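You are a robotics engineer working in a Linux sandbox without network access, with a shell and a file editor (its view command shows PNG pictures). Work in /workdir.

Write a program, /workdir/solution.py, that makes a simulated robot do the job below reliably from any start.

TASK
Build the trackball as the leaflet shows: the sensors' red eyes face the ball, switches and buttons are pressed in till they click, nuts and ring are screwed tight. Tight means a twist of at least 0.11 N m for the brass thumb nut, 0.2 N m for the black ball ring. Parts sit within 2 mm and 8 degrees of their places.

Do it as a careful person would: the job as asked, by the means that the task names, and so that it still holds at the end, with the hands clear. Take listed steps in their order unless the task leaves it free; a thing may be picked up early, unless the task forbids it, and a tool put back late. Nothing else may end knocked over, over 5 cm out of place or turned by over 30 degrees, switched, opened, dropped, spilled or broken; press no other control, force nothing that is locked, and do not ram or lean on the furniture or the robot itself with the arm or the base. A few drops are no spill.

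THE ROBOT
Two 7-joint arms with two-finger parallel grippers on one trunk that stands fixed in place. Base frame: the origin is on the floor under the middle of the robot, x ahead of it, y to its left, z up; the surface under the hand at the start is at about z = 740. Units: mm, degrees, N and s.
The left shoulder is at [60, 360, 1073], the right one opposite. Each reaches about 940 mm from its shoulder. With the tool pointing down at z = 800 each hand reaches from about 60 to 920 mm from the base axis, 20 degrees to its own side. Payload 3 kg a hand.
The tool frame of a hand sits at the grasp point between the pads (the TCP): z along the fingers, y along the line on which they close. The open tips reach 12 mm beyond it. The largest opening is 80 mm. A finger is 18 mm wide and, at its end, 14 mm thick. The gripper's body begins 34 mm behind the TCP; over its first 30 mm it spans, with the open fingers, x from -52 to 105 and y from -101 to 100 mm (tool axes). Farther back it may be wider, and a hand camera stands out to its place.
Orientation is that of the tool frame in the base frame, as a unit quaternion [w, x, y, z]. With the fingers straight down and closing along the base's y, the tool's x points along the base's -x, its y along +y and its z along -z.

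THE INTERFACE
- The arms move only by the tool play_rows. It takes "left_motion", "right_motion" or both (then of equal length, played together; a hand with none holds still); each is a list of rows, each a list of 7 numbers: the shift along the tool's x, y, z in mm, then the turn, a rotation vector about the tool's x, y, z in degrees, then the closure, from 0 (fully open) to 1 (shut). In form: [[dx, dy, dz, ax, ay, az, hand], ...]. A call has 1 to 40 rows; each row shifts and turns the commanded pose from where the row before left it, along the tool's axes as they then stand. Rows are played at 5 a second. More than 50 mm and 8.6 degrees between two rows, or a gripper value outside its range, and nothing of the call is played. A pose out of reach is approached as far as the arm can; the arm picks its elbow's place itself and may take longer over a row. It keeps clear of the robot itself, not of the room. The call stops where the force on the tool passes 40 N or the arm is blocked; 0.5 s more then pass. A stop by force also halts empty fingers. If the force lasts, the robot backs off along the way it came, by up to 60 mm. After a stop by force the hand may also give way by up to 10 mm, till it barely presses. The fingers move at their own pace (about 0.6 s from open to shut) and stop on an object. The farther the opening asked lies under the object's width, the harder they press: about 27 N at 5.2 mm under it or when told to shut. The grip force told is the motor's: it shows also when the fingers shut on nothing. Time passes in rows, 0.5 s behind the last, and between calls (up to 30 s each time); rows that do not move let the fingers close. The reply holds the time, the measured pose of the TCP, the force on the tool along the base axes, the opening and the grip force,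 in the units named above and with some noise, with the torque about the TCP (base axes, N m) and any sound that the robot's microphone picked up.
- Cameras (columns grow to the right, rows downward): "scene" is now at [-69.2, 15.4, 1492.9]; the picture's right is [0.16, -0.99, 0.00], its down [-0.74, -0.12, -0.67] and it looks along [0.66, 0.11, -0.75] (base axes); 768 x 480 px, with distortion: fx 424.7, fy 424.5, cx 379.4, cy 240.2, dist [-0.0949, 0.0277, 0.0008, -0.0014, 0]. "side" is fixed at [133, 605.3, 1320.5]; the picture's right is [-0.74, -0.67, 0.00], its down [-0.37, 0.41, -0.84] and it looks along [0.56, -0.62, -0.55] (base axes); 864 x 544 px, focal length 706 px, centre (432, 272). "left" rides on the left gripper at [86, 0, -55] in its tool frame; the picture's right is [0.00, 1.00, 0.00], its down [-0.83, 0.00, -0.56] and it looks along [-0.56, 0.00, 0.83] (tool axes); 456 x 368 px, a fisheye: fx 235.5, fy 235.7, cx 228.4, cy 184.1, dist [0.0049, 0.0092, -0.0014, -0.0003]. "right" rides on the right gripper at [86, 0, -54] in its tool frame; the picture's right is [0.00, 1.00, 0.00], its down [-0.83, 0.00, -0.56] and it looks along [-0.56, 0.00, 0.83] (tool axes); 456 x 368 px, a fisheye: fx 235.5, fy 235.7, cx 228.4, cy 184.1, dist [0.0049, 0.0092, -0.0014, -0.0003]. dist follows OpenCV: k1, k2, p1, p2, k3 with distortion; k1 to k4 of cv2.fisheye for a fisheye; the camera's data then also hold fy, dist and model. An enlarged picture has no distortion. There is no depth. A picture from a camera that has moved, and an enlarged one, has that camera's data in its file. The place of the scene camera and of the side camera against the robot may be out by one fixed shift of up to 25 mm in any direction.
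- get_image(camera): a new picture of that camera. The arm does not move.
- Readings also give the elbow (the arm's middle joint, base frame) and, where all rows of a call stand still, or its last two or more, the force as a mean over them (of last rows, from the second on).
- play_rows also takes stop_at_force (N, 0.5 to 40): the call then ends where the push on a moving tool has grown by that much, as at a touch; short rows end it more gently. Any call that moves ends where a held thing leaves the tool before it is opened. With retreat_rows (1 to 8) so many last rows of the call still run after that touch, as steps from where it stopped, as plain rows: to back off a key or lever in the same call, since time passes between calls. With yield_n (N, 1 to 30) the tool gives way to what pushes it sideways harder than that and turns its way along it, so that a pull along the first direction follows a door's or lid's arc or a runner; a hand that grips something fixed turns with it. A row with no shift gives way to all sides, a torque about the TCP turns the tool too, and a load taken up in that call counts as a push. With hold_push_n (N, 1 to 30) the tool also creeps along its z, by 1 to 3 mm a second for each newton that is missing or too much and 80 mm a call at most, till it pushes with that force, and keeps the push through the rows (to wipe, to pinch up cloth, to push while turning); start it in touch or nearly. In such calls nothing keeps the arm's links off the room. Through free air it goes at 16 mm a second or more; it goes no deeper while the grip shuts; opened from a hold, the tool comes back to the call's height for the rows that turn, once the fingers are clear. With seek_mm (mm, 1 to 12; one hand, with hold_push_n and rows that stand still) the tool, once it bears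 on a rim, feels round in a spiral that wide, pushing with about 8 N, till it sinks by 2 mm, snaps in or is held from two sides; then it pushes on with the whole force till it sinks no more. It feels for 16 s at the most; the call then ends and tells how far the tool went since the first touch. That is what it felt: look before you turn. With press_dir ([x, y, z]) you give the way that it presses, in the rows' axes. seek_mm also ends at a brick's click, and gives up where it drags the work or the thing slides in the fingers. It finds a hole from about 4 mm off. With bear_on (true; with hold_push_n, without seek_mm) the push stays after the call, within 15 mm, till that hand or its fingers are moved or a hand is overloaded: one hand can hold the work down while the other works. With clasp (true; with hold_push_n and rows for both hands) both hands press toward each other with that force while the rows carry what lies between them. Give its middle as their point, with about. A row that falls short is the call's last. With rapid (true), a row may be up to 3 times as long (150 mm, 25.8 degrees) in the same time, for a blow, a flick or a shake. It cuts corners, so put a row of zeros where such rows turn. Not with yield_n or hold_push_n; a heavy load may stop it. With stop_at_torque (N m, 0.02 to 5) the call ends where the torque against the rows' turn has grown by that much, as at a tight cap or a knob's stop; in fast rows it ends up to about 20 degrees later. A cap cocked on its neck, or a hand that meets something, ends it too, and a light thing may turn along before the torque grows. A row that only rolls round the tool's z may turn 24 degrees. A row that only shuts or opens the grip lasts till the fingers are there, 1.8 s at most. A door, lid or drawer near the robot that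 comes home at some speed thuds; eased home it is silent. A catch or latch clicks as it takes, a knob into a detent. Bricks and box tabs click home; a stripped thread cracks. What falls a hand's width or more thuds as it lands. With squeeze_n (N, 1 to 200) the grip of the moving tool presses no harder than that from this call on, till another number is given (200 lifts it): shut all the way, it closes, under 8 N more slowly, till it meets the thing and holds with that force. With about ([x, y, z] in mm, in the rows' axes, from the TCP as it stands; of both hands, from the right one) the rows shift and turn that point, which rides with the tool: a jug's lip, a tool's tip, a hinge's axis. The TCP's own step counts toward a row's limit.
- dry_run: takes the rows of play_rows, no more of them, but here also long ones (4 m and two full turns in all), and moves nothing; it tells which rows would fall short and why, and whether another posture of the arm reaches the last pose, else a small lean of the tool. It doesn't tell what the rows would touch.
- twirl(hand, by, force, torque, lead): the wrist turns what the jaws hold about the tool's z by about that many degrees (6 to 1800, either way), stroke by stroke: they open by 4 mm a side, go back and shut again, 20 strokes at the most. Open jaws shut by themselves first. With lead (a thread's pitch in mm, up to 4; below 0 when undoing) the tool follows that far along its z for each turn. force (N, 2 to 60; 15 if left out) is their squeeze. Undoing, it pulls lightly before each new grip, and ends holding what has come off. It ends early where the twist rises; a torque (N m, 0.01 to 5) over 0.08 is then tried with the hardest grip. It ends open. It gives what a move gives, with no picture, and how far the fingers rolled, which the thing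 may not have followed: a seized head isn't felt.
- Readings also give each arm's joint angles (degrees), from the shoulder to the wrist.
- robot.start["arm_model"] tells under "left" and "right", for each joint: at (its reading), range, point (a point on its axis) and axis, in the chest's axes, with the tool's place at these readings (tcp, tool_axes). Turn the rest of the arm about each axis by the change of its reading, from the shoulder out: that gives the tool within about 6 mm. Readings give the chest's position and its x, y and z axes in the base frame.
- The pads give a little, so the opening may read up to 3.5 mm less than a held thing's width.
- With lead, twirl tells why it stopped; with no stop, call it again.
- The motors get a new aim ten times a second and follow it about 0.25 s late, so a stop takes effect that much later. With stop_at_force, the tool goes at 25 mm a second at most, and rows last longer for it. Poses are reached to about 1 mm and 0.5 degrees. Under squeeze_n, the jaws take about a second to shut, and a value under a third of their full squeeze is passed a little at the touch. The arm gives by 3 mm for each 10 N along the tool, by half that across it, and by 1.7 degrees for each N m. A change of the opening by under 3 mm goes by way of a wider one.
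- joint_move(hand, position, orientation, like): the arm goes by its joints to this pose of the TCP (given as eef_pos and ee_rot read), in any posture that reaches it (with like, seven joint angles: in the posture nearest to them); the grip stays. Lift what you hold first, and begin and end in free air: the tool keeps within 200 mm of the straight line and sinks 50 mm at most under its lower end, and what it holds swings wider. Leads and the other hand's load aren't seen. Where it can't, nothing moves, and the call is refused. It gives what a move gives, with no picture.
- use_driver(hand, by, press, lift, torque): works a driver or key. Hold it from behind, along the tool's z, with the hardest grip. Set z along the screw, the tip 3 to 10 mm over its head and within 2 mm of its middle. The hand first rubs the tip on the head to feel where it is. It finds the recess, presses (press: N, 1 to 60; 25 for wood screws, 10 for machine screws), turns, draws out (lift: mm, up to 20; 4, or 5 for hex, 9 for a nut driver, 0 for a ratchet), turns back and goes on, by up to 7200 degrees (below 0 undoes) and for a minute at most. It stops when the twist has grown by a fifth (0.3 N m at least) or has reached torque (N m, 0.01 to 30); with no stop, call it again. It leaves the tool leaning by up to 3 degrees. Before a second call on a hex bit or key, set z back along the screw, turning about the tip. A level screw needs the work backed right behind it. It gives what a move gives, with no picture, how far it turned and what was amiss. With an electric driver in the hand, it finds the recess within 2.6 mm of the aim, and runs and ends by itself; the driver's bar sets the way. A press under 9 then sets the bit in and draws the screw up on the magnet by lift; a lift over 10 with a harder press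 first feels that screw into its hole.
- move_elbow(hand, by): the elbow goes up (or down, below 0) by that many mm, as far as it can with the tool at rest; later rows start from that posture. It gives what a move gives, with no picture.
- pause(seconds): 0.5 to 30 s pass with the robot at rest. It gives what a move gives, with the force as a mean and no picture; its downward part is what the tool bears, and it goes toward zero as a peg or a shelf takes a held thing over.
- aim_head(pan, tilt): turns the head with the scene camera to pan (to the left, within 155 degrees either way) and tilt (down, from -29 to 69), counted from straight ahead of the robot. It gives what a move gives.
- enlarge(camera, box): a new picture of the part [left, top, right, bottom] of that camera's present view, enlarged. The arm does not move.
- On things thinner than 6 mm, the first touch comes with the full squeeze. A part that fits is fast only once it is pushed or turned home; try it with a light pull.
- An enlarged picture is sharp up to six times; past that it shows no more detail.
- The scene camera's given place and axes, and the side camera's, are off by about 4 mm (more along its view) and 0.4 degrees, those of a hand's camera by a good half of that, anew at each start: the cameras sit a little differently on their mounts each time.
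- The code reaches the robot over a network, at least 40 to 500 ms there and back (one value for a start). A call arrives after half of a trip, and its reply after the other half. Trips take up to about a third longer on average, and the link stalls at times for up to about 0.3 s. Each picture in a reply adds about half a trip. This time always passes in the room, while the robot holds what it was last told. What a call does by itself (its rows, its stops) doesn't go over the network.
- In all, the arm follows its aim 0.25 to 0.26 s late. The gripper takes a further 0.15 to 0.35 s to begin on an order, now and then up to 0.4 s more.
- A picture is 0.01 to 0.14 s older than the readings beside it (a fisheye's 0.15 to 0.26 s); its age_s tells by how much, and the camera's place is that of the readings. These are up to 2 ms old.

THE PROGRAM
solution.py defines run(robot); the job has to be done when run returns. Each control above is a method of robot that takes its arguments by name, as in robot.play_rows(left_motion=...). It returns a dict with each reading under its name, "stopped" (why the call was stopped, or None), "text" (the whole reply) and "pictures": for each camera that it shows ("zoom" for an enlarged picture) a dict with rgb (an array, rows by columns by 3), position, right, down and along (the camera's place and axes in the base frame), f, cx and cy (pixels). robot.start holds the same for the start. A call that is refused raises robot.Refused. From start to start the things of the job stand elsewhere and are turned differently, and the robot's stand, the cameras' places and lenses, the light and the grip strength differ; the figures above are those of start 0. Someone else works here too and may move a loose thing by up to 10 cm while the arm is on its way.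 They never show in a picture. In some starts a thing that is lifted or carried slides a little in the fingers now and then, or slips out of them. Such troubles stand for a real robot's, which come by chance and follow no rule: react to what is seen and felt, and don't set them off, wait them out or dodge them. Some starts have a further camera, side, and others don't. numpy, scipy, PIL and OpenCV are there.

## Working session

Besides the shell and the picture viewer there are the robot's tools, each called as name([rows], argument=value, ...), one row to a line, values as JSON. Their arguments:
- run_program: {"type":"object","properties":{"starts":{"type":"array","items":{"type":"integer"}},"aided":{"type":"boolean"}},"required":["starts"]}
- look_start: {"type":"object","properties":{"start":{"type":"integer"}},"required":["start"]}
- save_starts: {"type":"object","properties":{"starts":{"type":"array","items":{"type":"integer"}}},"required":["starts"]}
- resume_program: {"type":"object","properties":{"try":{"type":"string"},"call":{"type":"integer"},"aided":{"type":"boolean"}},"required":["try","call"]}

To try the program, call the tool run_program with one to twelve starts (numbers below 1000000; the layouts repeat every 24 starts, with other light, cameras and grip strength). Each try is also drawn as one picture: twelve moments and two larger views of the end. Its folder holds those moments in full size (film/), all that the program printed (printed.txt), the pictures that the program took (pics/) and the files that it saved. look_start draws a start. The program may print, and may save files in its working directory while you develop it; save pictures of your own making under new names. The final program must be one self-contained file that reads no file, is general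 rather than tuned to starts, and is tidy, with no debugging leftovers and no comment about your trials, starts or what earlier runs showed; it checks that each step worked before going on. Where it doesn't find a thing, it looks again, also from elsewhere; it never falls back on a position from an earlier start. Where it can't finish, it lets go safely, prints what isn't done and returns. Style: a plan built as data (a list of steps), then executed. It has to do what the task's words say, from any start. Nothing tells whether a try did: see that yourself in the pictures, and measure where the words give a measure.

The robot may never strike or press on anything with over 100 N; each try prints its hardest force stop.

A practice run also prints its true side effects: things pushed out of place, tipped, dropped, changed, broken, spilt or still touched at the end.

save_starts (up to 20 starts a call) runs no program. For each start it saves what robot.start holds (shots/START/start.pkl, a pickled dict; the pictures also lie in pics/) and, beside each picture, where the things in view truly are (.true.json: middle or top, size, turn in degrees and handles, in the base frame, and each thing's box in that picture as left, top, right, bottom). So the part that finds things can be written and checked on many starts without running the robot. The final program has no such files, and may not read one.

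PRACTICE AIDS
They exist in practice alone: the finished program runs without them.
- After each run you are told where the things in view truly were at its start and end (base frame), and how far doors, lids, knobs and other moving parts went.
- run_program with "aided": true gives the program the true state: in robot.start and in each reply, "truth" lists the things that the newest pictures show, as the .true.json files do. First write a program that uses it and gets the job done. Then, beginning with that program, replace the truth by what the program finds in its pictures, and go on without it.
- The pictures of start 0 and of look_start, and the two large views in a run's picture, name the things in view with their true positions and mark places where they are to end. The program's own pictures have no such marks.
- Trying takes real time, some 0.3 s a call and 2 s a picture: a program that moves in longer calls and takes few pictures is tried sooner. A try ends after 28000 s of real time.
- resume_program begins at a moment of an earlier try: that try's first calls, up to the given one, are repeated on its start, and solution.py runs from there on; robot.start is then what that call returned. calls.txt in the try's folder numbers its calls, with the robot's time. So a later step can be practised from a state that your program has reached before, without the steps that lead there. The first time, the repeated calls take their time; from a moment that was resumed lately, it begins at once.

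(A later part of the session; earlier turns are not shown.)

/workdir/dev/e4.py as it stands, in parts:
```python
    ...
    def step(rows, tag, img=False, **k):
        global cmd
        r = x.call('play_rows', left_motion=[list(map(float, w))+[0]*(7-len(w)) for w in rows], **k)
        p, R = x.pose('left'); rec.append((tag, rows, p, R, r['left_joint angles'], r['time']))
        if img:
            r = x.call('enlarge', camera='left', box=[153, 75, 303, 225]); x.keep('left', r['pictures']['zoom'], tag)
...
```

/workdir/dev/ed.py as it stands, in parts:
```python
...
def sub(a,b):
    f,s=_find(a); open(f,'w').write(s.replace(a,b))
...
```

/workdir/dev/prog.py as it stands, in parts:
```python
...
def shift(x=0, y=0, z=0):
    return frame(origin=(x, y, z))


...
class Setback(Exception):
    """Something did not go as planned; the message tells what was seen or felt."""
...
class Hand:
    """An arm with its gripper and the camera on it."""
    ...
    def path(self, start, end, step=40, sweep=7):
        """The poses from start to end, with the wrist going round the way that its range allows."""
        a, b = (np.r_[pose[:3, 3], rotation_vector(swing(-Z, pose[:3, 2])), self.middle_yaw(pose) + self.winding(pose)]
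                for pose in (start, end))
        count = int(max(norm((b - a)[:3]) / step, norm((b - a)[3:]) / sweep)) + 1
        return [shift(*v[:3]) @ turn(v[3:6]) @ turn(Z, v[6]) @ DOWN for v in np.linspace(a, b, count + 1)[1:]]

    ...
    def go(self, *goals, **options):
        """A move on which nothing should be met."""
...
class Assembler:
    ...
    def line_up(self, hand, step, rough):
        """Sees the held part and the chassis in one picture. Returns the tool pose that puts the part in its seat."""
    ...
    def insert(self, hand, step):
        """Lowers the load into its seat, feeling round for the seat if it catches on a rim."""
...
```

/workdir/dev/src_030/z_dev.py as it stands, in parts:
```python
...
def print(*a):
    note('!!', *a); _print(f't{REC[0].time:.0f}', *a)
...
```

```bash
cd /workdir; ls dev/src; grep -n "snap\|clicked" -r dev/src/*.py; head -30 dev/src/a_geom.py; cat dev/ed.py
```

```text
a_geom.py
b_models.py
c_vision.py
d_hand.py
e_bench.py
f_planner.py
g_assembler.py
h_plan.py
z_dev.py
z_drop.txt
dev/src/d_hand.py:29:        self.calibrated = self.clicked = False
dev/src/d_hand.py:105:            self.clicked |= "snap" in self.reply["text"]
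dev/src/g_assembler.py:329:        if step.clicks and not (hand and hand.clicked):
dev/src/g_assembler.py:352:        goal, hand.clicked = self.line_up(hand, step, rough=True), False
dev/src/g_assembler.py:369:        if step.clicks and not hand.clicked:
dev/src/g_assembler.py:381:                hand.opening, hand.clicked = grip.width + step.slack, False
dev/src/g_assembler.py:394:            if not hand.clicked:
dev/src/g_assembler.py:398:        if not hand.clicked and gap > 0.8:
"""Builds the trackball with two arms, guided by the cameras on the hands.

Units are mm, degrees, N and N m; a pose is a 4 x 4 matrix. The file reads from the bottom up:
PLAN lists the steps of the leaflet, Assembler carries them out, Planner chooses grips and paths,
Bench keeps track of where things are, Hand drives one arm, and the functions at the top measure
poses by fitting the outlines of simple solid models to pictures.
"""
import copy
from collections import Counter
from contextlib import contextmanager
from dataclasses import dataclass
from functools import lru_cache
from itertools import chain, islice, product

import cv2
import numpy as np
from numpy.linalg import inv, norm
from scipy.spatial import ConvexHull
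from scipy.spatial.transform import Rotation


# ---------------------------------------------------------------- frames

X, Y, Z = np.eye(3)


def frame(rotation=np.eye(3), origin=(0, 0, 0)):
    pose = np.eye(4)
    pose[:3, :3], pose[:3, 3] = rotation, origin
    return pose
import glob
def _find(a):
    hits=[f for f in sorted(glob.glob('/workdir/dev/src/*.py')) if a in open(f).read()]
    assert len(hits)==1,(a,hits); s=open(hits[0]).read(); assert s.count(a)==1,(a,s.count(a)); return hits[0],s
def sub(a,b):
    f,s=_find(a); open(f,'w').write(s.replace(a,b))
def between(a,z,b):
    "replaces from a up to (not including) z"
    f,s=_find(a); i=s.index(a); j=s.index(z,i+1) if z else len(s); open(f,'w').write(s[:i]+b+s[j:])
```

```bash
cd /workdir; cat dev/src/d_hand.py
```

```text
# ---------------------------------------------------------------- one arm

class Setback(Exception):
    """Something did not go as planned; the message tells what was seen or felt."""


def tool_yaw(pose):
    upright = pose @ DOWN
    return np.degrees(np.arctan2(upright[..., 1, 0] - upright[..., 0, 1], upright[..., 0, 0] + upright[..., 1, 1]))


def tool_tilt(pose):
    return angle(pose[..., :3, 2], -Z)


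class Hand:
    """An arm with its gripper and the camera on it."""
    WINDING = 150    # how far the wrist is wound either way from the middle of its range

    def __init__(self, robot, side):
        self.robot, self.side = robot, side
        self.sign = 1 if side == "left" else -1
        self.shoulder = np.array([60, 360 * self.sign, 1073])
        self.reply, self.lens = robot.start, robot.start["pictures"][side]
        axes = Rotation.from_matrix(np.c_[self.lens["right"], self.lens["down"], self.lens["along"]])
        self.mount = inv(self.pose) @ frame(axes.as_matrix(), self.lens["position"])
        self.calibrated = self.clicked = False
        self.bias = 0    # how far the work lies off the robot's middle toward this hand's side
        self.aim, self.opening = self.pose, self.width
        self.load = self.hold = None    # the thing in the fingers and its pose in the tool frame
        self.source = None              # the tool pose at which that was taken

    @property
    def pose(self):
        w, *vector = self.reply[f"{self.side}_ee_rot"]
        return frame(Rotation.from_quat([*vector, w]).as_matrix(), self.reply[f"{self.side}_eef_pos"])

    @property
    def width(self):
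        return float(np.clip(self.reply[f"{self.side}_width"], 0, 80))

    def middle_yaw(self, pose):
        return heading(pose[..., :3, 3] - self.shoulder) - 45 * self.sign

    def winding(self, pose):
        return wrap(tool_yaw(pose) - self.middle_yaw(pose))

    def posture(self, pose):
        """The distance from shoulder to wrist and, with the elbow up, how far the wrist is bent down."""
        along = pose[..., :3, 2]
        outward = (pose[..., :3, 3] - self.shoulder) * (1, 1, 0)
        outward /= norm(outward, axis=-1, keepdims=True)
        lean = np.arctan2(np.sum(along * outward, -1), -along[..., 2])
        wrist = (pose[..., :3, 3] - 207 * along - self.shoulder
                 - 88 * (np.cos(lean)[..., None] * outward + np.sin(lean)[..., None] * Z))
        stretch = norm(wrist, axis=-1)
        inner = np.arccos(((393 ** 2 + stretch ** 2 - 327 ** 2) / (2 * 393 * stretch)).clip(-1, 1))
        return stretch, 78 + np.degrees(np.arcsin(wrist[..., 2] / stretch) - inner - lean)

    def covers(self, points, margin=0):
        """Whether points lie short of where the other hand waits and near the work; on the right stands a wall."""
        aside = points[..., 1] * self.sign
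        return (aside > max(self.bias, 0) - 200 + margin) & (aside < self.bias + 440 + 40 * self.sign - margin)

    def reaches(self, pose):
        stretch, bend = self.posture(pose)
        return ((stretch > 260) & (stretch < 705) & (bend > -20) & (abs(self.winding(pose)) <= self.WINDING)
                & self.covers(pose[..., :3, 3]))

    def berth(self):
        """Where the hand waits: edge on, out of the other's way and never far to the side of the work."""
        return shift(560, self.sign * (400 + min(self.bias, 0)), 960) @ turn(Z, -90 * self.sign) @ DOWN

    def parked(self):
        return norm((self.aim - self.berth())[:3, 3]) < 10

    def swivel(self):
        """How far the elbow has swung to a side, in mm."""
        across = unit(np.cross(Z, (self.pose @ shift(z=-207))[:3, 3] - self.shoulder))
        return abs((self.reply[f"{self.side}_elbow"] - self.shoulder) @ across)

    def raise_elbow(self):
        if self.swivel() > 130:
            self.reply = self.robot.move_elbow(hand=self.side, by=150)
            self.aim = self.pose

    def path(self, start, end, step=40, sweep=7):
        """The poses from start to end, with the wrist going round the way that its range allows."""
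        a, b = (np.r_[pose[:3, 3], rotation_vector(swing(-Z, pose[:3, 2])), self.middle_yaw(pose) + self.winding(pose)]
                for pose in (start, end))
        count = int(max(norm((b - a)[:3]) / step, norm((b - a)[3:]) / sweep)) + 1
        return [shift(*v[:3]) @ turn(v[3:6]) @ turn(Z, v[6]) @ DOWN for v in np.linspace(a, b, count + 1)[1:]]

    def rows(self, poses):
        changes = inv([self.aim, *poses[:-1]]) @ poses
        return np.c_[changes[:, :3, 3], rotation_vector(changes), np.full(len(poses), 1 - self.opening / 80)].tolist()

    def play(self, rows, aim, **options):
        """Plays rows that lead to an aim. Returns why they were stopped, if they were."""
        for first in range(0, len(rows), 40):
            self.reply = self.robot.play_rows(**{f"{self.side}_motion": rows[first:first + 40]}, **options)
            self.aim = self.pose
            self.clicked |= "snap" in self.reply["text"]
            if self.reply["stopped"]:
                return self.reply["stopped"]
        miss = inv(aim) @ self.pose
        if max(*abs(miss[:3, 3]), *abs(rotation_vector(miss))) < 2.5:
            self.aim = aim @ shift(*0.65 * miss[:3, 3]) @ turn(rotation_vector(miss), 0.65)
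        return None

    def move(self, *goals, step=40, rest=0, **options):
        poses = [pose for start, end in zip([self.aim, *goals], goals) for pose in self.path(start, end, step)]
        return self.play(self.rows(poses + poses[-1:] * rest), goals[-1], **options)

    def go(self, *goals, **options):
        """A move on which nothing should be met."""
        for way in (goals, goals[-1:]):
            stop = self.move(*way, **options)
            if stop:
                raise Setback(f"the {self.side} hand was stopped: {stop}")
            miss = inv(goals[-1]) @ self.pose
            if max(norm(miss[:3, 3]), norm(rotation_vector(miss))) < 3:
                return
        raise Setback(f"the {self.side} hand fell short of its aim")

    def settle(self, goal):
        """Takes out, in small steps, what a move has left over."""
        for _ in range(3):
            self.aim = self.pose
            if norm((self.aim - goal)[:3, 3]) < 1 or self.move(goal, stop_at_force=4):
                return

    def lift(self, height, **options):
        self.go(shift(z=min(height, 6)) @ self.aim, shift(z=min(height, 16)) @ self.aim, shift(z=height) @ self.aim,
                **options)

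    def roll(self, degrees, rate=22.5, **options):
        """Turns about the tool's z, clockwise from above."""
        count = int(abs(degrees) / rate) + 1
        rows = [[0, 0, 0, 0, 0, float(degrees / count), 1 - self.opening / 80]] * count
        return self.play(rows, self.aim @ turn(Z, degrees), **options)

    def set_fingers(self, opening, squeeze=200):
        """Shuts or opens the fingers; farther than asked if they would stay clamped on something wider."""
        for _ in range(4):
            self.opening = float(min(opening, 80))
            self.play([[0, 0, 0, 0, 0, 0, 1 - self.opening / 80]], self.aim, squeeze_n=squeeze)
            if opening == 0 or self.reply[f"{self.side}_grasp_force"] < 3 or self.width < self.opening:
                return
            opening = self.width + 4
        raise Setback(f"the {self.side} fingers do not come free")

    def let_go(self, slack):
        self.load = self.hold = None
        self.set_fingers(self.width + slack)

    def can_follow(self, goals):
        """Asks the robot whether the arm can follow a way; the simple test of range can't tell for a steep lean."""
        poses = [pose for start, end in zip([self.aim, *goals], goals) for pose in self.path(start, end, 80, 20)]
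        reply = self.robot.dry_run(**{f"{self.side}_motion": self.rows(poses)[:40]})
        return "fall short" not in reply["text"]

    def look(self, point, radius):
        """An enlarged picture of what lies within a radius of a point."""
        camera, lens = self.pose @ self.mount, self.lens
        local, size = (point - camera[:3, 3]) @ camera[:3, :3], np.array(lens["rgb"].shape[1::-1])
        half = np.clip(lens["f"] * np.arctan(radius / norm(local)), 40, 130) * size / size[0]
        middle = (lens["cx"], lens["cy"]) + lens["f"] * np.radians(angle(local, Z)) * unit(local[:2])
        middle = middle.clip(half, size - half)
        corners = [int(value) for value in (*middle - half, *middle + half)]
        picture = self.robot.enlarge(camera=self.side, box=corners)["pictures"]["zoom"]
        blockers = [gripper(self.width).plus([PALM]).at(self.pose)]
        return View(picture["rgb"], camera, picture["f"], (picture["cx"] - 0.5, picture["cy"] - 0.5), blockers)

    def calibrate(self):
        """Finds how the camera truly sits, from where it sees its own open fingers."""
        seen, mount = self.look(self.pose[:3, 3], 57), self.mount
        fit = refine([View(seen.rgb, mount, seen.focal, seen.centre)], gripper(self.width).at(inv(mount)), mount,
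                     (2.5, 2.5, 5, 0.15, 0.15, 0.2), (6, 4, 3, 2, 1, 0.6, 0.6), axes=mount[:3, :3], spacing=4)
        if fit.quality > 0.6:
            self.mount, self.calibrated = mount @ inv(fit.pose) @ mount, True
```

```bash
cd /workdir; cat dev/src/g_assembler.py; cat dev/src/h_plan.py; grep -rh "pop" runs/026_start13/calls.txt runs/026_start15/calls.txt 2>/dev/null | head; grep -n "heard" runs/026_start13/trace.txt | awk -F'heard' '{print $2}' | sort | uniq -c
```

```text
# ---------------------------------------------------------------- doing the steps

@dataclass(frozen=True)
class Thread:
    strokes: int      # at the most
    depth: float      # how far beyond the TCP the part's middle lies when it is home
    rate: float       # degrees a row while running down
    squeeze: float
    snug: float       # the twist that marks the seat
    tight: float      # the twist that has to be felt at the end
    beyond: float     # degrees tried after that, in which the fingers may slip
    limit: float      # the twist that ends those
    push: float


@dataclass(frozen=True, eq=False)
class Step:
    name: str
    action: str
    kind: Kind = None
    seat: np.ndarray = None    # the part's pose on the chassis
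    entry: float = 0           # how far above that it can first touch
    short: float = 0           # how far above that it is let go, or begins to be screwed
    proud: float = 1.7         # how much higher still it may stop without having caught on a rim
    slack: float = 6           # how much the fingers open to let go
    clicks: bool = False
    thread: Thread = None


class Assembler:
    STANCES = [(640, 230, 1100), (540, 170, 1060), (660, 330, 1040)]
    TRIES = 9

    def __init__(self, robot):
        self.hands = [Hand(robot, side) for side in ("left", "right")]
        self.bench = Bench()
        self.planner = Planner(self.bench, self.hands)
        self.done, self.setbacks, self.troubles = set(), Counter(), (Setback, robot.Refused)

    def carry_out(self, plan):
        """Does the first step that isn't done till none is left or one keeps failing. Returns those not done."""
        unsettled = False
        while True:
            step = next((step for step in plan if step not in self.done), None)
            if step is None or self.setbacks[step] >= self.TRIES:
                break
            try:
                if unsettled:
                    self.recover(step)
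                    unsettled = False
                getattr(self, step.action)(step)
                self.done.add(step)
            except self.troubles as setback:
                print(f"{step.name}: {setback}")
                self.setbacks[step] += 1
                unsettled = True
        self.withdraw()
        return [step for step in plan if step not in self.done]

    def recover(self, step):
        for hand in self.hands:
            self.free(hand, step)
        if self.bench.chassis is not None:
            self.survey(step)

    def free(self, hand, step=None):
        """Empties a hand, setting down what it carries, and takes it off the work."""
        if hand.load and hand.width > 3:
            hand.lift(30)
            self.put_down(hand, step)
            return
        if hand.load:
            self.bench.lose(hand.load.kind, (hand.pose @ hand.hold)[:3, 3])
            hand.load = hand.hold = None
        if hand.aim[2, 3] < self.bench.PLATE + 80:
            hand.let_go(4 * (hand.opening == 0))
            hand.lift(50)

    def withdraw(self):
        for hand in self.hands:
            try:
                self.free(hand)
                self.park(hand)
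            except self.troubles as setback:
                print(f"clearing the {hand.side} hand: {setback}")

    # Getting about and looking

    def drive(self, hand, goal):
        hand.raise_elbow()
        up, across, _ = self.planner.route(hand, goal)
        hand.go(up, across, rest=2)
        if across[2, 3] > goal[2, 3]:
            hand.go(goal, step=5, rest=2, stop_at_force=6)
        hand.raise_elbow()

    def park(self, hand):
        if self.bench.chassis is not None and not hand.parked():
            self.drive(hand, hand.berth())

    def make_room(self, hand):
        for other in self.hands:
            if other is not hand:
                self.park(other)

    def travel(self, hand, goal):
        self.make_room(hand)
        self.drive(hand, goal)

    def can_get_to(self, hand, goal):
        self.make_room(hand)
        return hand.can_follow(self.planner.route(hand, goal))

    def survey(self, step):
        """Looks over the whole table with both hands, from another stance each time that a step is tried."""
        x, y, z = self.STANCES[max(self.setbacks[step] - 1, 0) % len(self.STANCES)]
        for hand in sorted(self.hands, key=lambda hand: hand.aim[1, 3] * hand.sign):
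            hand.opening = 70
            self.drive(hand, shift(x, y * hand.sign, z) @ turn(Y, 12) @ DOWN)
        mosaics = []
        for hand in self.hands:
            if not hand.calibrated:
                hand.calibrate()
            if not hand.calibrated:
                raise Setback(f"the {hand.side} camera does not see its fingers clearly")
            camera = (hand.pose @ hand.mount)[:3, 3]
            drop = camera[2] - TABLE_HEIGHT
            sights = [drop * np.array([ahead, aside, -1]) for ahead in (-0.15, 0.55) for aside in (0.37, -0.37)]
            mosaics.append(mosaic([hand.look(camera + sight, 0.46 * norm(sight)) for sight in sights]))
        if not self.bench.take_stock(mosaics):
            raise Setback("the board and the chassis are not both to be seen")
        for hand in self.hands:
            hand.bias = hand.sign * self.bench.chassis[1, 3]

    def nearest_hand(self, point):
        """The hand on that side; in the middle, the one that is at work."""
        return min(self.hands, key=lambda hand: max(norm((point - hand.shoulder)[:2]), 740)
                   + 0.05 * norm(point - hand.aim[:3, 3]))

    def views(self, point, radius, subject):
        """Yields ever more close views of a point, each from another side."""
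        hand, views = self.nearest_hand(point), []
        back = heading(hand.shoulder - point)
        first = 1 if hand.winding(hand.aim) > 45 * hand.sign else -1
        hand.opening = 60
        for side in (55 * first, -55 * first, 0):
            pose = self.planner.viewpoint(hand, point, max(85, 1.3 * radius), back + side, subject)
            if pose is None:
                return
            self.travel(hand, pose)
            views.append(hand.look(point, radius))
            yield views

    def locate(self, thing):
        """Measures a loose thing from near by, or gives it up. If it was surely there before, it has been moved."""
        bench, kind = self.bench, thing.kind
        for views in self.views(thing.place, kind.radius + 22, thing):
            if len(views) > 1:
                fit = recognise(views, kind, thing.place, 13, bench.scenery(thing))
                enough = 0.78 if len(views) == 2 else 0.58 - bench.faintness(thing)
                if fit.quality > enough and bench.has_room(thing, fit.pose):
                    thing.pose, thing.score, thing.measured = kind.squared(fit.pose), 1, True
                    bench.adjust(views, thing)
                    return
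                if not 0.35 < fit.quality < 0.78:
                    break
        bench.dismiss(thing)
        if thing.score > SURE:
            raise Setback(f"a {kind.name} is not where it was seen")

    def sight_chassis(self, views, rough, scenery=(), without=None):
        """Measures where the chassis is now; it slides at a light touch."""
        doubt, reaches = ((4, 4, 0.5, 0.2, 0.2, 3), (6, 4, 2, 1, 0.6, 0.6)) if rough else (
            (0.8, 0.8, 0.5, 0.15, 0.15, 0.5), (1.5, 1, 0.6, 0.6))
        fit = refine(views, self.bench.assembly(without), self.bench.level_chassis(), doubt, reaches, scenery)
        if fit.quality > 0.45 and fit.matched > 40:
            self.bench.chassis = fit.pose
        elif rough:
            raise Setback("the chassis is not where it was")

    def sight_load(self, hand):
        """Measures how the load sits in the fingers, where it may have slid or swung. Tells whether it was seen."""
        kind, tool = hand.load.kind, hand.pose
        if hand.width < 3:
            raise Setback(f"the {kind.name} is no longer in the fingers")
        view = hand.look((tool @ hand.hold)[:3, 3], kind.radius + 15)

        def fit_from(slide, swung, reaches):
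            pose = shift(z=-slide) @ tool @ about(6 * Z, turn(Y, swung)) @ hand.hold
            return refine([view], kind.shape, pose, (0.5, 0.3, 0.8, 0.8, 2.5, 1), reaches, (), tool[:3, :3], spacing=5)

        best = fit_from(0, 0, (1, 0.6, 0.6))
        if best.quality < 0.75:
            swings = (0, 10, -10, 22, -22) if best.quality < 0.5 else (0,)    # one picture tells little of a swing
            other = max((fit_from(slide, swung, (2, 1.5, 1, 0.6, 0.6)) for slide in (0, 2, 4, 7, 10)
                         for swung in swings), key=lambda fit: fit.quality)
            best = other if other.quality > best.quality + 0.15 else best
        if best.quality > 0.45:
            hand.hold = inv(tool) @ best.pose
        return best.quality > 0.45

    # Handling loose parts

    def find(self, step):
        """The loose thing to take for a step, measured: whatever lies on the chassis, else the nearest right part.

        Doubtful guesses are checked first, so that nothing lies in the way unknown.
        """
        bench, seat = self.bench, self.bench.seat(step)[:3, 3]
        while True:
            parts = [thing for thing in bench.loose if thing.kind is step.kind]
            if not parts:
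                raise Setback(f"no loose {step.kind.name} is to be seen")
            strays = [thing for thing in bench.loose if bench.on_chassis(thing.place)]
            best = min(strays or parts, key=lambda thing: norm(thing.place - seat) + 200 * (thing in parts))
            doubtful = [thing for thing in parts if thing.score <= SURE]
            unmeasured = [thing for thing in (*strays, *doubtful, best) if not thing.measured]
            if not unmeasured:
                return best
            self.locate(unmeasured[0])

    def choose_grasp(self, thing, step):
        """The best way to pick a thing up, or None. Its neighbours are measured first if they are in the way."""
        grasps = self.planner.grasps(thing, step)
        if not grasps or grasps[0].cost > 25:
            unsure = [other for other in self.bench.neighbours(thing) if not other.measured]
            for other in unsure:
                self.locate(other)
            grasps = self.planner.grasps(thing, step) if unsure else grasps
        feasible = lambda grasps: next((grasp for grasp in grasps[:25]
                                        if grasp.cost < 900 and self.can_get_to(grasp.hand, grasp.pose)), None)
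        return feasible(grasps) or feasible(self.planner.pinches(thing))

    def pick(self, thing, grasp):
        """Takes a thing in the fingers. Tells whether it can be seen there."""
        hand, kind = grasp.hand, thing.kind
        hand.opening = grasp.opening
        self.travel(hand, shift(z=32) @ grasp.pose)
        fit = refine([hand.look(thing.place, kind.radius + 15)], kind.shape, thing.pose, (1.5, 1.5, 0.2, 0.5, 0.5, 2),
                     (3, 2, 1, 0.6), self.bench.scenery(thing))
        if fit.total < 25:    # the gripper or a neighbour hides it from here
            fit.pose = thing.pose
        elif fit.quality < 0.45 - self.bench.faintness(thing) or norm(fit.pose[:3, 3] - thing.place) > 3:
            raise Setback(f"the {kind.name} is no longer where it was")
        goal = shift(*fit.pose[:3, 3] - thing.place) @ grasp.pose
        with self.planner.trying(goal):
            hand.go(shift(z=18) @ goal, step=5, stop_at_force=6)
            if not hand.move(goal, step=2, stop_at_force=6):
                hand.settle(goal)
            if hand.pose[2, 3] > goal[2, 3] + 3:
                raise Setback(f"the hand met something {hand.pose[2, 3] - goal[2, 3]:.0f} mm above the {kind.name}")
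            hand.set_fingers(0)
            if hand.width < 3 or (grasp.direct and abs(hand.width + 1 - grasp.width) > 3):
                raise Setback(f"the fingers shut to {hand.width:.1f} mm on the {kind.name}")
            hold = inv(hand.pose) @ fit.pose
            hold[1, 3] = (inv(grasp.pose) @ thing.pose)[1, 3]
            if self.bench.on_chassis(thing.place):
                if hand.move(shift(z=8) @ hand.aim, step=1.5, stop_at_force=3.5) and hand.width > 3:
                    raise Setback(f"the {kind.name} sticks on the chassis")
        self.bench.loose.remove(thing)
        hand.load, hand.hold, hand.source = thing, hold, hand.pose
        hand.lift(35, rest=2)
        return self.sight_load(hand)

    def put_down(self, hand, step):
        """Sets the load down on a free spot or, for want of one, where it was taken."""
        thing, places = hand.load, self.planner.places(hand, step)
        place = next((pose for pose in places[:25] if self.can_get_to(hand, pose)), hand.source)
        with self.planner.trying(place):
            self.travel(hand, shift(z=14) @ place)
        hand.move(shift(z=-2) @ place, step=2, stop_at_force=4)
        thing.pose, thing.measured = hand.pose @ hand.hold, False
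        self.bench.loose.append(thing)
        hand.let_go(12)
        hand.lift(45)

    def first_to_move(self, thing, step):
        """The thing with its grasp or, if it is hemmed in, a neighbour. A fitted roller may have to come out."""
        bench = self.bench
        for other in (thing, *bench.neighbours(thing)):
            grasp = self.choose_grasp(other, step if other is thing else None) if other in bench.loose else None
            if grasp:
                return other, grasp
        rollers = [other for other in bench.seated if other.kind is ROLLER and not bench.fitted(COVER)]
        gap = lambda other: norm(bench.seat(other)[:3, 3] - thing.place)
        if rollers and min(map(gap, rollers)) < 30:
            self.reopen(min(rollers, key=gap))
        raise Setback(f"there is no room to grip the {thing.kind.name}")

    def reopen(self, step):
        self.bench.unseat(step)
        self.done.discard(step)

    def fetch(self, step):
        """Returns a hand that holds the step's part fit to go in, or None if the part lies in its seat already.

        A part that lies badly is turned by setting it down and taking it again.
        """
        for _ in range(7):
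            thing = self.find(step)
            if thing.kind is step.kind and self.bench.fits(step, thing.pose, step.short * (step.kind is not BALL)):
                self.bench.loose.remove(thing)
                return None
            thing, grasp = self.first_to_move(thing, step)
            hand = grasp.hand
            if self.pick(thing, grasp) and grasp.direct and self.planner.seating(
                    hand, step, hand.hold, hand.width) is not None:
                return hand
            self.put_down(hand, step)
        raise Setback(f"the {step.kind.name} can't be brought into a grip that fits")

    # Fitting

    def fit(self, step):
        """Brings a part to its seat, makes it fast and looks that it sits well."""
        hand = None
        if step not in self.bench.seated:
            hand = self.fetch(step)
            if hand:
                self.insert(hand, step)
            self.bench.seated[step] = step.seat
        if step.thread:
            hand = self.screw(hand or self.come_over(step), step)
        if hand:
            hand.let_go(step.slack)
            hand.lift(50, rest=2)
        if step.clicks and not (hand and hand.clicked):
            hand = self.press(hand or self.come_over(step), step)
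        self.confirm(step, hand)

    def tool_at_seat(self, hand, step):
        part = step.kind.nearest(self.bench.seat(step), hand.pose @ hand.hold)
        return part @ inv(hand.hold)

    def line_up(self, hand, step, rough):
        """Sees the held part and the chassis in one picture. Returns the tool pose that puts the part in its seat."""
        if not self.sight_load(hand) and rough:
            raise Setback(f"the {step.kind.name} has shifted in the fingers")
        view = hand.look(self.bench.seat(step)[:3, 3], 80 if rough else 60)
        self.sight_chassis([view], rough, [step.kind.shape.at(hand.pose @ hand.hold)])
        goal = self.tool_at_seat(hand, step)
        if tool_tilt(goal) > 22:
            raise Setback(f"the {step.kind.name} has swung in the fingers")
        return goal

    def insert(self, hand, step):
        """Lowers the load into its seat, feeling round for the seat if it catches on a rim."""
        seating = self.planner.seating(hand, step, hand.hold, hand.width)
        self.travel(hand, self.planner.lookout(step, seating, hand.hold))
        goal, hand.clicked = self.line_up(hand, step, rough=True), False
        hand.go(shift(z=hand.aim[2, 3] - goal[2, 3]) @ goal)
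        gap = lambda: hand.pose[2, 3] - goal[2, 3] - step.short
        for spiral in (2, 3, 3.5):
            hand.move(shift(z=step.entry + 5) @ goal, step=5, rest=2, stop_at_force=6)
            goal = self.line_up(hand, step, rough=False)
            hand.move(shift(z=step.entry + 2) @ goal, shift(z=step.short - 1.5) @ goal, step=2, stop_at_force=5)
            if gap() > step.proud and hand.width > 3:
                hand.move(hand.aim, rest=4, hold_push_n=8, seek_mm=spiral)
            if hand.width < 3:
                raise Setback(f"the {step.kind.name} is no longer in the fingers")
            if gap() < step.proud + 0.5:
                break
            print(f"{step.name}: it stopped {gap():.1f} mm short of its seat")
            hand.move(shift(z=step.entry + 3 - step.short - gap()) @ hand.aim, step=3)
        else:
            raise Setback(f"the {step.kind.name} does not go in")
        if step.clicks and not hand.clicked:
            hand.move(shift(z=-7) @ hand.aim, step=1.5, stop_at_force=12)
        self.bench.chassis = shift(*(hand.pose - goal)[:2, 3]) @ self.bench.chassis
        hand.load = hand.hold = None

    def come_over(self, step):
        """Brings an empty hand over a part that is in its seat."""
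        point = self.bench.seat(step)[:3, 3]
        hand = self.nearest_hand(point)
        for grip in step.kind.grips:
            pose = self.planner.seating(hand, step, inv(grip.pose @ shift(z=-grip.depth)), grip.width)
            if grip.fitting and pose is not None:
                hand.opening, hand.clicked = grip.width + step.slack, False
                self.travel(hand, shift(z=50) @ pose)
                self.sight_chassis([hand.look(point, 75)], rough=True)
                return hand
        raise Setback(f"the {step.kind.name} can't be reached in its seat")

    def press(self, hand, step):
        """Presses a part in with the tips of the shut fingers till it clicks, or shows that it is home."""
        top = self.bench.seat(step)[:3, 3] + (step.kind.shape.points[:, 2].max() + 12) * Z
        touching = shift(*top) @ turn(Z, tool_yaw(hand.aim)) @ DOWN
        hand.set_fingers(0)
        hand.go(shift(z=12) @ touching)
        for force in (10, 22):
            if not hand.clicked:
                hand.move(shift(z=-10) @ touching, step=2, stop_at_force=force)
        gap = hand.pose[2, 3] - top[2]
        hand.lift(50, rest=2)
        if not hand.clicked and gap > 0.8:
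            self.bench.unseat(step)
            raise Setback(f"no click, and the {step.kind.name} stands {gap:.1f} mm high")
        return hand

    def take_hold(self, hand, step):
        """Opens the fingers and, above a part that is on its thread, winds the wrist back for a new stroke."""
        thread, opening = step.thread, step.kind.grips[0].width + step.slack
        hand.set_fingers(opening)
        hand.lift(20, rest=2)
        if step.kind is RING:    # its twist can turn the chassis, and the fingers have to pass between the nuts
            self.sight_chassis([hand.look(self.bench.seat(step)[:3, 3], 75)], rough=True)
        place = (*self.bench.seat(step)[:2, 3], self.bench.PLATE + step.seat[2, 3] + thread.depth)
        yaws = hand.middle_yaw(shift(*place)) + np.arange(hand.WINDING, 0, -5)
        poses = np.array([shift(*place) @ turn(Z, yaw) @ DOWN for yaw in yaws])
        goal = poses[np.argmax(self.bench.relief(step).room(poses, finger_points(round(opening)), 2).clip(max=0))]
        hand.roll(hand.winding(hand.aim) - hand.winding(goal))
        if hand.move(raised(goal, hand.aim[2, 3]), goal, step=5, stop_at_force=8) and hand.pose[2, 3] > place[2] + 2:
            raise Setback(f"the fingers met something above the {step.kind.name}")

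    def stroke(self, hand, step, degrees, rate, squeeze, push, torque):
        """Grips a part and turns it, as far as the wrist allows at most. Tells whether the twist rose by the torque."""
        hand.set_fingers(0, squeeze)
        if abs(hand.width + 1 - step.kind.grips[0].width) > 3:
            self.bench.unseat(step)
            raise Setback(f"the fingers shut to {hand.width:.1f} mm on the {step.kind.name}")
        degrees = min(degrees, hand.winding(hand.aim) + hand.WINDING)
        stop = hand.roll(degrees, rate, stop_at_torque=torque, hold_push_n=push)
        if stop and "torque" not in stop:
            raise Setback(f"the turning was stopped: {stop}")
        return bool(stop)

    def screw(self, hand, step):
        """Runs a part down its thread and, with a fresh grip so that the whole twist is felt, tightens it."""
        thread = step.thread
        for _ in range(thread.strokes):
            if hand.opening > 0 or hand.winding(hand.aim) < 0:
                self.take_hold(hand, step)
            if self.stroke(hand, step, 360, thread.rate, thread.squeeze, 4, thread.snug):
                self.take_hold(hand, step)
                if self.stroke(hand, step, 50, 3, 200, thread.push, thread.tight):
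                    self.stroke(hand, step, thread.beyond, 3, 200, thread.push, thread.limit)
                    return hand
        self.bench.unseat(step)
        raise Setback(f"the twist on the {step.kind.name} does not reach {thread.tight} N m")

    def sits_well(self, step, views):
        bench = self.bench
        fit = refine(views, step.kind.shape, bench.seat(step), (1.5, 1.5, 1.5, 3, 3, 3), (3, 2, 1, 0.6, 0.6),
                     [bench.assembly(step).at(bench.chassis)], spacing=5)
        return fit.quality > 0.55 and bench.fits(step, fit.pose)

    def confirm(self, step, hand):
        """Looks at a fitted part from where the hand is and, in doubt, from other sides."""
        point, radius = self.bench.seat(step)[:3, 3], step.kind.radius + 40
        looks = self.views(point, radius, step)
        for views in chain([[hand.look(point, radius)]] if hand else [], looks):
            self.sight_chassis(views, rough=True)
            if self.sits_well(step, views):
                return
        self.reopen(step)
        raise Setback(f"the {step.kind.name} does not sit in its place")

    def inspect(self, _):
        """Looks over the parts that are in view and takes up again the steps whose part is out of place."""
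        covered = any(step.kind is COVER for step in self.bench.seated)
        doubtful = [step for step in self.bench.seated if not covered or step.seat[2, 3] > 20]
        for views in self.views(self.bench.chassis[:3, 3] + 15 * Z, 90, None):
            self.sight_chassis(views[-1:], rough=True)
            doubtful = [step for step in doubtful if not self.sits_well(step, views[-1:])]
            if not doubtful:
                return
        for step in doubtful:
            self.confirm(step, None)


# ---------------------------------------------------------------- the plan

NUT_THREAD = Thread(strokes=14, depth=11, rate=22.5, squeeze=15, snug=0.06, tight=0.13, beyond=30, limit=0.25, push=5)
RING_THREAD = Thread(strokes=8, depth=10.5, rate=12, squeeze=200, snug=0.1, tight=0.36, beyond=12, limit=0.42, push=12)

PLAN = [
    Step("find the chassis and the parts", "survey"),
    *(Step(f"roller {n}", "fit", ROLLER, round_ball(bearing, 20.5) @ shift(z=9.6) @ ON_ITS_SIDE, entry=8.8)
      for n, bearing in enumerate((0, 120, 240), 1)),
    *(Step(f"sensor {n}", "fit", SENSOR, round_ball(bearing, 36.9) @ shift(z=10.1) @ turn(Z, -90), entry=8.8, proud=3.4)
      for n, bearing in enumerate((60, -60), 1)),
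    Step("scroll wheel", "fit", WHEEL, shift(-34, 0, 16.6) @ ON_ITS_SIDE, entry=17.6, slack=8),
    *(Step(f"switch {n}", "fit", SWITCH, shift(*place, 8.4) @ turn(Z, 90), entry=5.8, short=1, clicks=True)
      for n, place in enumerate(SOCKETS, 1)),
    Step("look over the inside", "inspect"),
    Step("cover", "fit", COVER, shift(z=25.6), entry=9.5, slack=12),
    *(Step(f"thumb nut {n}", "fit", NUT, shift(*place, 34.5), entry=7.3, short=4.3, slack=8, thread=NUT_THREAD)
      for n, place in enumerate(STUDS, 1)),
    Step("ball", "fit", BALL, shift(26, 0, 27), entry=12, short=9.5, slack=9),
    Step("ball ring", "fit", RING, shift(26, 0, 30.5), entry=5, short=1.8, proud=1.1, slack=5, thread=RING_THREAD),
    *(Step(f"button {n}", "fit", BUTTON, shift(*place, 27.3), entry=7, short=1.2, slack=8, clicks=True)
      for n, place in enumerate(SOCKETS, 1)),
    Step("look over the trackball", "inspect"),
]


def run(robot):
    left = Assembler(robot).carry_out(PLAN)
    print("Not done: " + ", ".join(step.name for step in left) if left else "The trackball is built.")
      1 : pop
      1 : snap
      1 : snap | stopped in row 11 (right hand): the force 
      1 : snap | stopped in row 5 (left hand): the force 
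      1 : snap | stopped in row 7 (left hand): the force 
```

```bash
cd /workdir; python3 - <<'EOF'
import sys; sys.path.insert(0,'/workdir/dev')
from ed import *
sub('''        self.calibrated = self.clicked = False
''','''        self.calibrated = False
        self.catch = None    # the last sound of a catch: "snap" as it takes, "pop" as it lets go again
''')
sub('''            self.clicked |= "snap" in self.reply["text"]
''','''            self.catch = next((sound for sound in ("pop", "snap") if sound in self.reply["text"]), self.catch)
''')
sub('''    def middle_yaw(self, pose):
''','''    @property
    def clicked(self):
        return self.catch == "snap"

    def middle_yaw(self, pose):
''')
sub('goal, hand.clicked = self.line_up(hand, step, rough=True), False','goal, hand.catch = self.line_up(hand, step, rough=True), None')
sub('hand.opening, hand.clicked = grip.width + step.slack, False','hand.opening = grip.width + step.slack')
sub('''        hand.go(shift(z=12) @ touching)
''','''        hand.go(shift(z=12) @ touching)
        hand.catch = None
''')
sub('''        if not hand.clicked and gap > 0.8:
''','''        if hand.catch == "pop":
            raise Setback(f"the {step.kind.name} was heard to come loose again")
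        if not hand.clicked and gap > 0.8:
''')
EOF
grep -n "clicked\|\.catch" dev/src/*.py; sh dev/mkp.sh; awk 'length>120' dev/prog.py | wc -l; wc -l dev/prog.py; cat dev/src/z_dev.py | head -60; cat runs/0{26,29,30}_start*/trace.txt | grep -o "[A-Za-z]*pop[A-Za-z]*" | sort | uniq -c; cat runs/0{26,29,30}_start*/trace.txt | grep -o "heard: [a-z, ]*" | sort | uniq -c
```

```text
dev/src/d_hand.py:30:        self.catch = None    # the last sound of a catch: "snap" as it takes, "pop" as it lets go again
dev/src/d_hand.py:46:    def clicked(self):
dev/src/d_hand.py:47:        return self.catch == "snap"
dev/src/d_hand.py:110:            self.catch = next((sound for sound in ("pop", "snap") if sound in self.reply["text"]), self.catch)
dev/src/g_assembler.py:329:        if step.clicks and not (hand and hand.clicked):
dev/src/g_assembler.py:352:        goal, hand.catch = self.line_up(hand, step, rough=True), None
dev/src/g_assembler.py:369:        if step.clicks and not hand.clicked:
dev/src/g_assembler.py:393:        hand.catch = None
dev/src/g_assembler.py:395:            if not hand.clicked:
dev/src/g_assembler.py:399:        if hand.catch == "pop":
dev/src/g_assembler.py:401:        if not hand.clicked and gap > 0.8:
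0
1863 dev/prog.py


# ================= development hook (not part of the final program)
import pickle, time, traceback, functools, sys
np.set_printoptions(precision=2, suppress=True, linewidth=220)
TRACE, REC, ECHO = [], [None], [False]
def vec(T): return np.r_[T[:3, 3], rotation_vector(T)]
def note(*a):
    r = REC[0]; line = f"[{len(r.log) - 1} t{r.time:.0f}] " + " ".join(str(x) for x in a); TRACE.append(line)
    if ECHO[0]: sys.stdout.write(line + "\n")
def strip(r):
    r = dict(r); r['pictures'] = {k: {a: (b if a != 'rgb' else b.shape) for a, b in v.items()} for k, v in r.get('pictures', {}).items()}; return r
class Recorder:
    def __init__(s, robot):
        s.robot, s.start, s.Refused, s.time = robot, robot.start, robot.Refused, 0; s.log = [('start', {}, strip(robot.start))]
    def __getattr__(s, name):
        def call(**k):
            try: r = getattr(s.robot, name)(**k)
            except s.Refused as e:
                s.log.append((name, k, str(e))); note('REFUSED', name, e); raise
            s.log.append((name, k, strip(r))); s.time = r.get('time', s.time)
            side = 'left' if 'left_motion' in k else 'right'
            extra = ' | '.join(x for x in r['text'].split('\n') if not x.startswith(('left_', 'right_', 'chest', 'head', 'time', 'truth', 'left joints', 'right joints', 'stops so far')))
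            opts = {a: b for a, b in k.items() if 'motion' not in a}
            if name == 'play_rows' and (extra or set(opts) - {'squeeze_n'}):
                note('    ', side[0], opts, r[side + '_eef_pos'], 'F', r[side + '_force'], 'Tz', r[side + '_torque'][2], 'w', r[side + '_width'],
                     extra.replace("the commanded pose now lies on the row's line, as far along as the tool got", '').replace(' on the tool changed by as much as was asked;', '')[:230])
            if name == 'move_elbow': note('    elbow', k, r[k['hand'] + '_elbow'], extra[:100])
            if name == 'dry_run' and 'short' in r['text']: note('    dry', r['text'][:150])
            return r
        return call
def spy(owner, name, after):
    old = owner[name] if isinstance(owner, dict) else getattr(owner, name)
    @functools.wraps(old)
    def new(*a, **k):
        r = old(*a, **k); after(r, *a, **k); return r
    if isinstance(owner, dict): owner[name] = new
    else: setattr(owner, name, new)
LASTFIT = [None]
def _keep(r, views, shape, *a, **k): LASTFIT[0] = r; RECENT.append(r); del RECENT[:-26]; FITS.append((len(REC[0].log) - 1, sys._getframe(2).f_code.co_name, r.pose, r.quality)) if sys._getframe(2).f_code.co_name not in ('<lambda>', 'guess') else None
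FITS, RECENT = [], []
G = globals()
spy(G, 'refine', _keep)
spy(G, 'recognise', lambda r, v, kind, *a: note('  recognise', kind.name, len(v), 'q%.2f' % r.quality, r.pose[:3, 3], 'tilt %.0f' % kind.tilt(r.pose)))
spy(Bench, 'take_stock', lambda r, b, m: note('stock', r, *([vec(b.chassis), [(t.kind.name, *t.place[:2].round().astype(int).tolist(), round(float(t.score), 2)) for t in b.loose]] if r else [])))
spy(Assembler, 'choose_grasp', lambda g, *a: note('  grasp', None if g is None else f'{g.hand.side} c{g.cost:.0f} {g.pose[:3, 3]} tilt{tool_tilt(g.pose):.0f} wind{g.hand.winding(g.pose):.0f} w{g.width:.0f} op{g.opening} direct {g.direct}'))
spy(Assembler, 'sight_load', lambda r, a, h, *x: note('  load', r, 'q%.2f' % min(RECENT[::-1], key=lambda f: abs(f.pose - h.pose @ h.hold).max()).quality, h.hold[:3, 3], 'w', h.width, 'tilt %.1f' % h.load.kind.tilt(h.pose @ h.hold)))
spy(Assembler, 'sight_chassis', lambda r, a, *x, **k: note('  chassis q%.2f' % LASTFIT[0].quality, LASTFIT[0].total, vec(a.bench.chassis)))
spy(Assembler, 'line_up', lambda r, a, h, *x, **k: note('  goal', r[:3, 3], 'tilt %.1f' % tool_tilt(r), 'off', (h.pose - r)[:3, 3]))
spy(Assembler, 'sits_well', lambda r, a, step, v: note('  sits', step.name, r, 'q%.2f' % LASTFIT[0].quality, LASTFIT[0].total, vec(inv(a.bench.chassis) @ LASTFIT[0].pose @ inv(step.kind.nearest(a.bench.chassis @ step.seat, LASTFIT[0].pose)) @ a.bench.chassis @ shift(*step.seat[:3, 3])) - np.r_[step.seat[:3, 3], 0, 0, 0]))
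spy(Assembler, 'drive', lambda r, a, h, g: note('  swivel %s %.0f tilt %.0f bend %.0f' % (h.side, h.swivel(), tool_tilt(g), h.posture(g)[1])) if h.swivel() > 90 else None)
spy(Hand, 'roll', lambda r, h, d, *x, **k: note('  rolled %.0f wind %.0f' % (d, h.winding(h.pose))) if k else None)
spy(Assembler, 'put_down', lambda r, a, h, s: note('  put down', a.bench.loose[-1].place))
def _before(name):
    old = getattr(Assembler, name)
    def new(self, step):
        note('==', name, step.name); return old(self, step)
    setattr(Assembler, name, new)
for _n in ('fit', 'inspect', 'recover'): _before(_n)
_print = print
      3 pop
      3 heard: pop
     36 heard: snap
    102 heard: snap 
      1 heard: thud
```

```bash
cd /workdir; cp -r dev/src dev/src_034; cp dev/prog.py solution.py; python3 -c "
import solution; print(len(solution.PLAN), solution.Hand.clicked)"; python3 -m pyflakes solution.py 2>&1 | head; grep -n "open(\|pickle\|truth" solution.py; rm -rf __pycache__
```

```text
19 <property object at 0x7fedac64ed90>
python3.13: No module named pyflakes
1647:            self.reopen(min(rollers, key=gap))
1650:    def reopen(self, step):
1819:        self.reopen(step)
```

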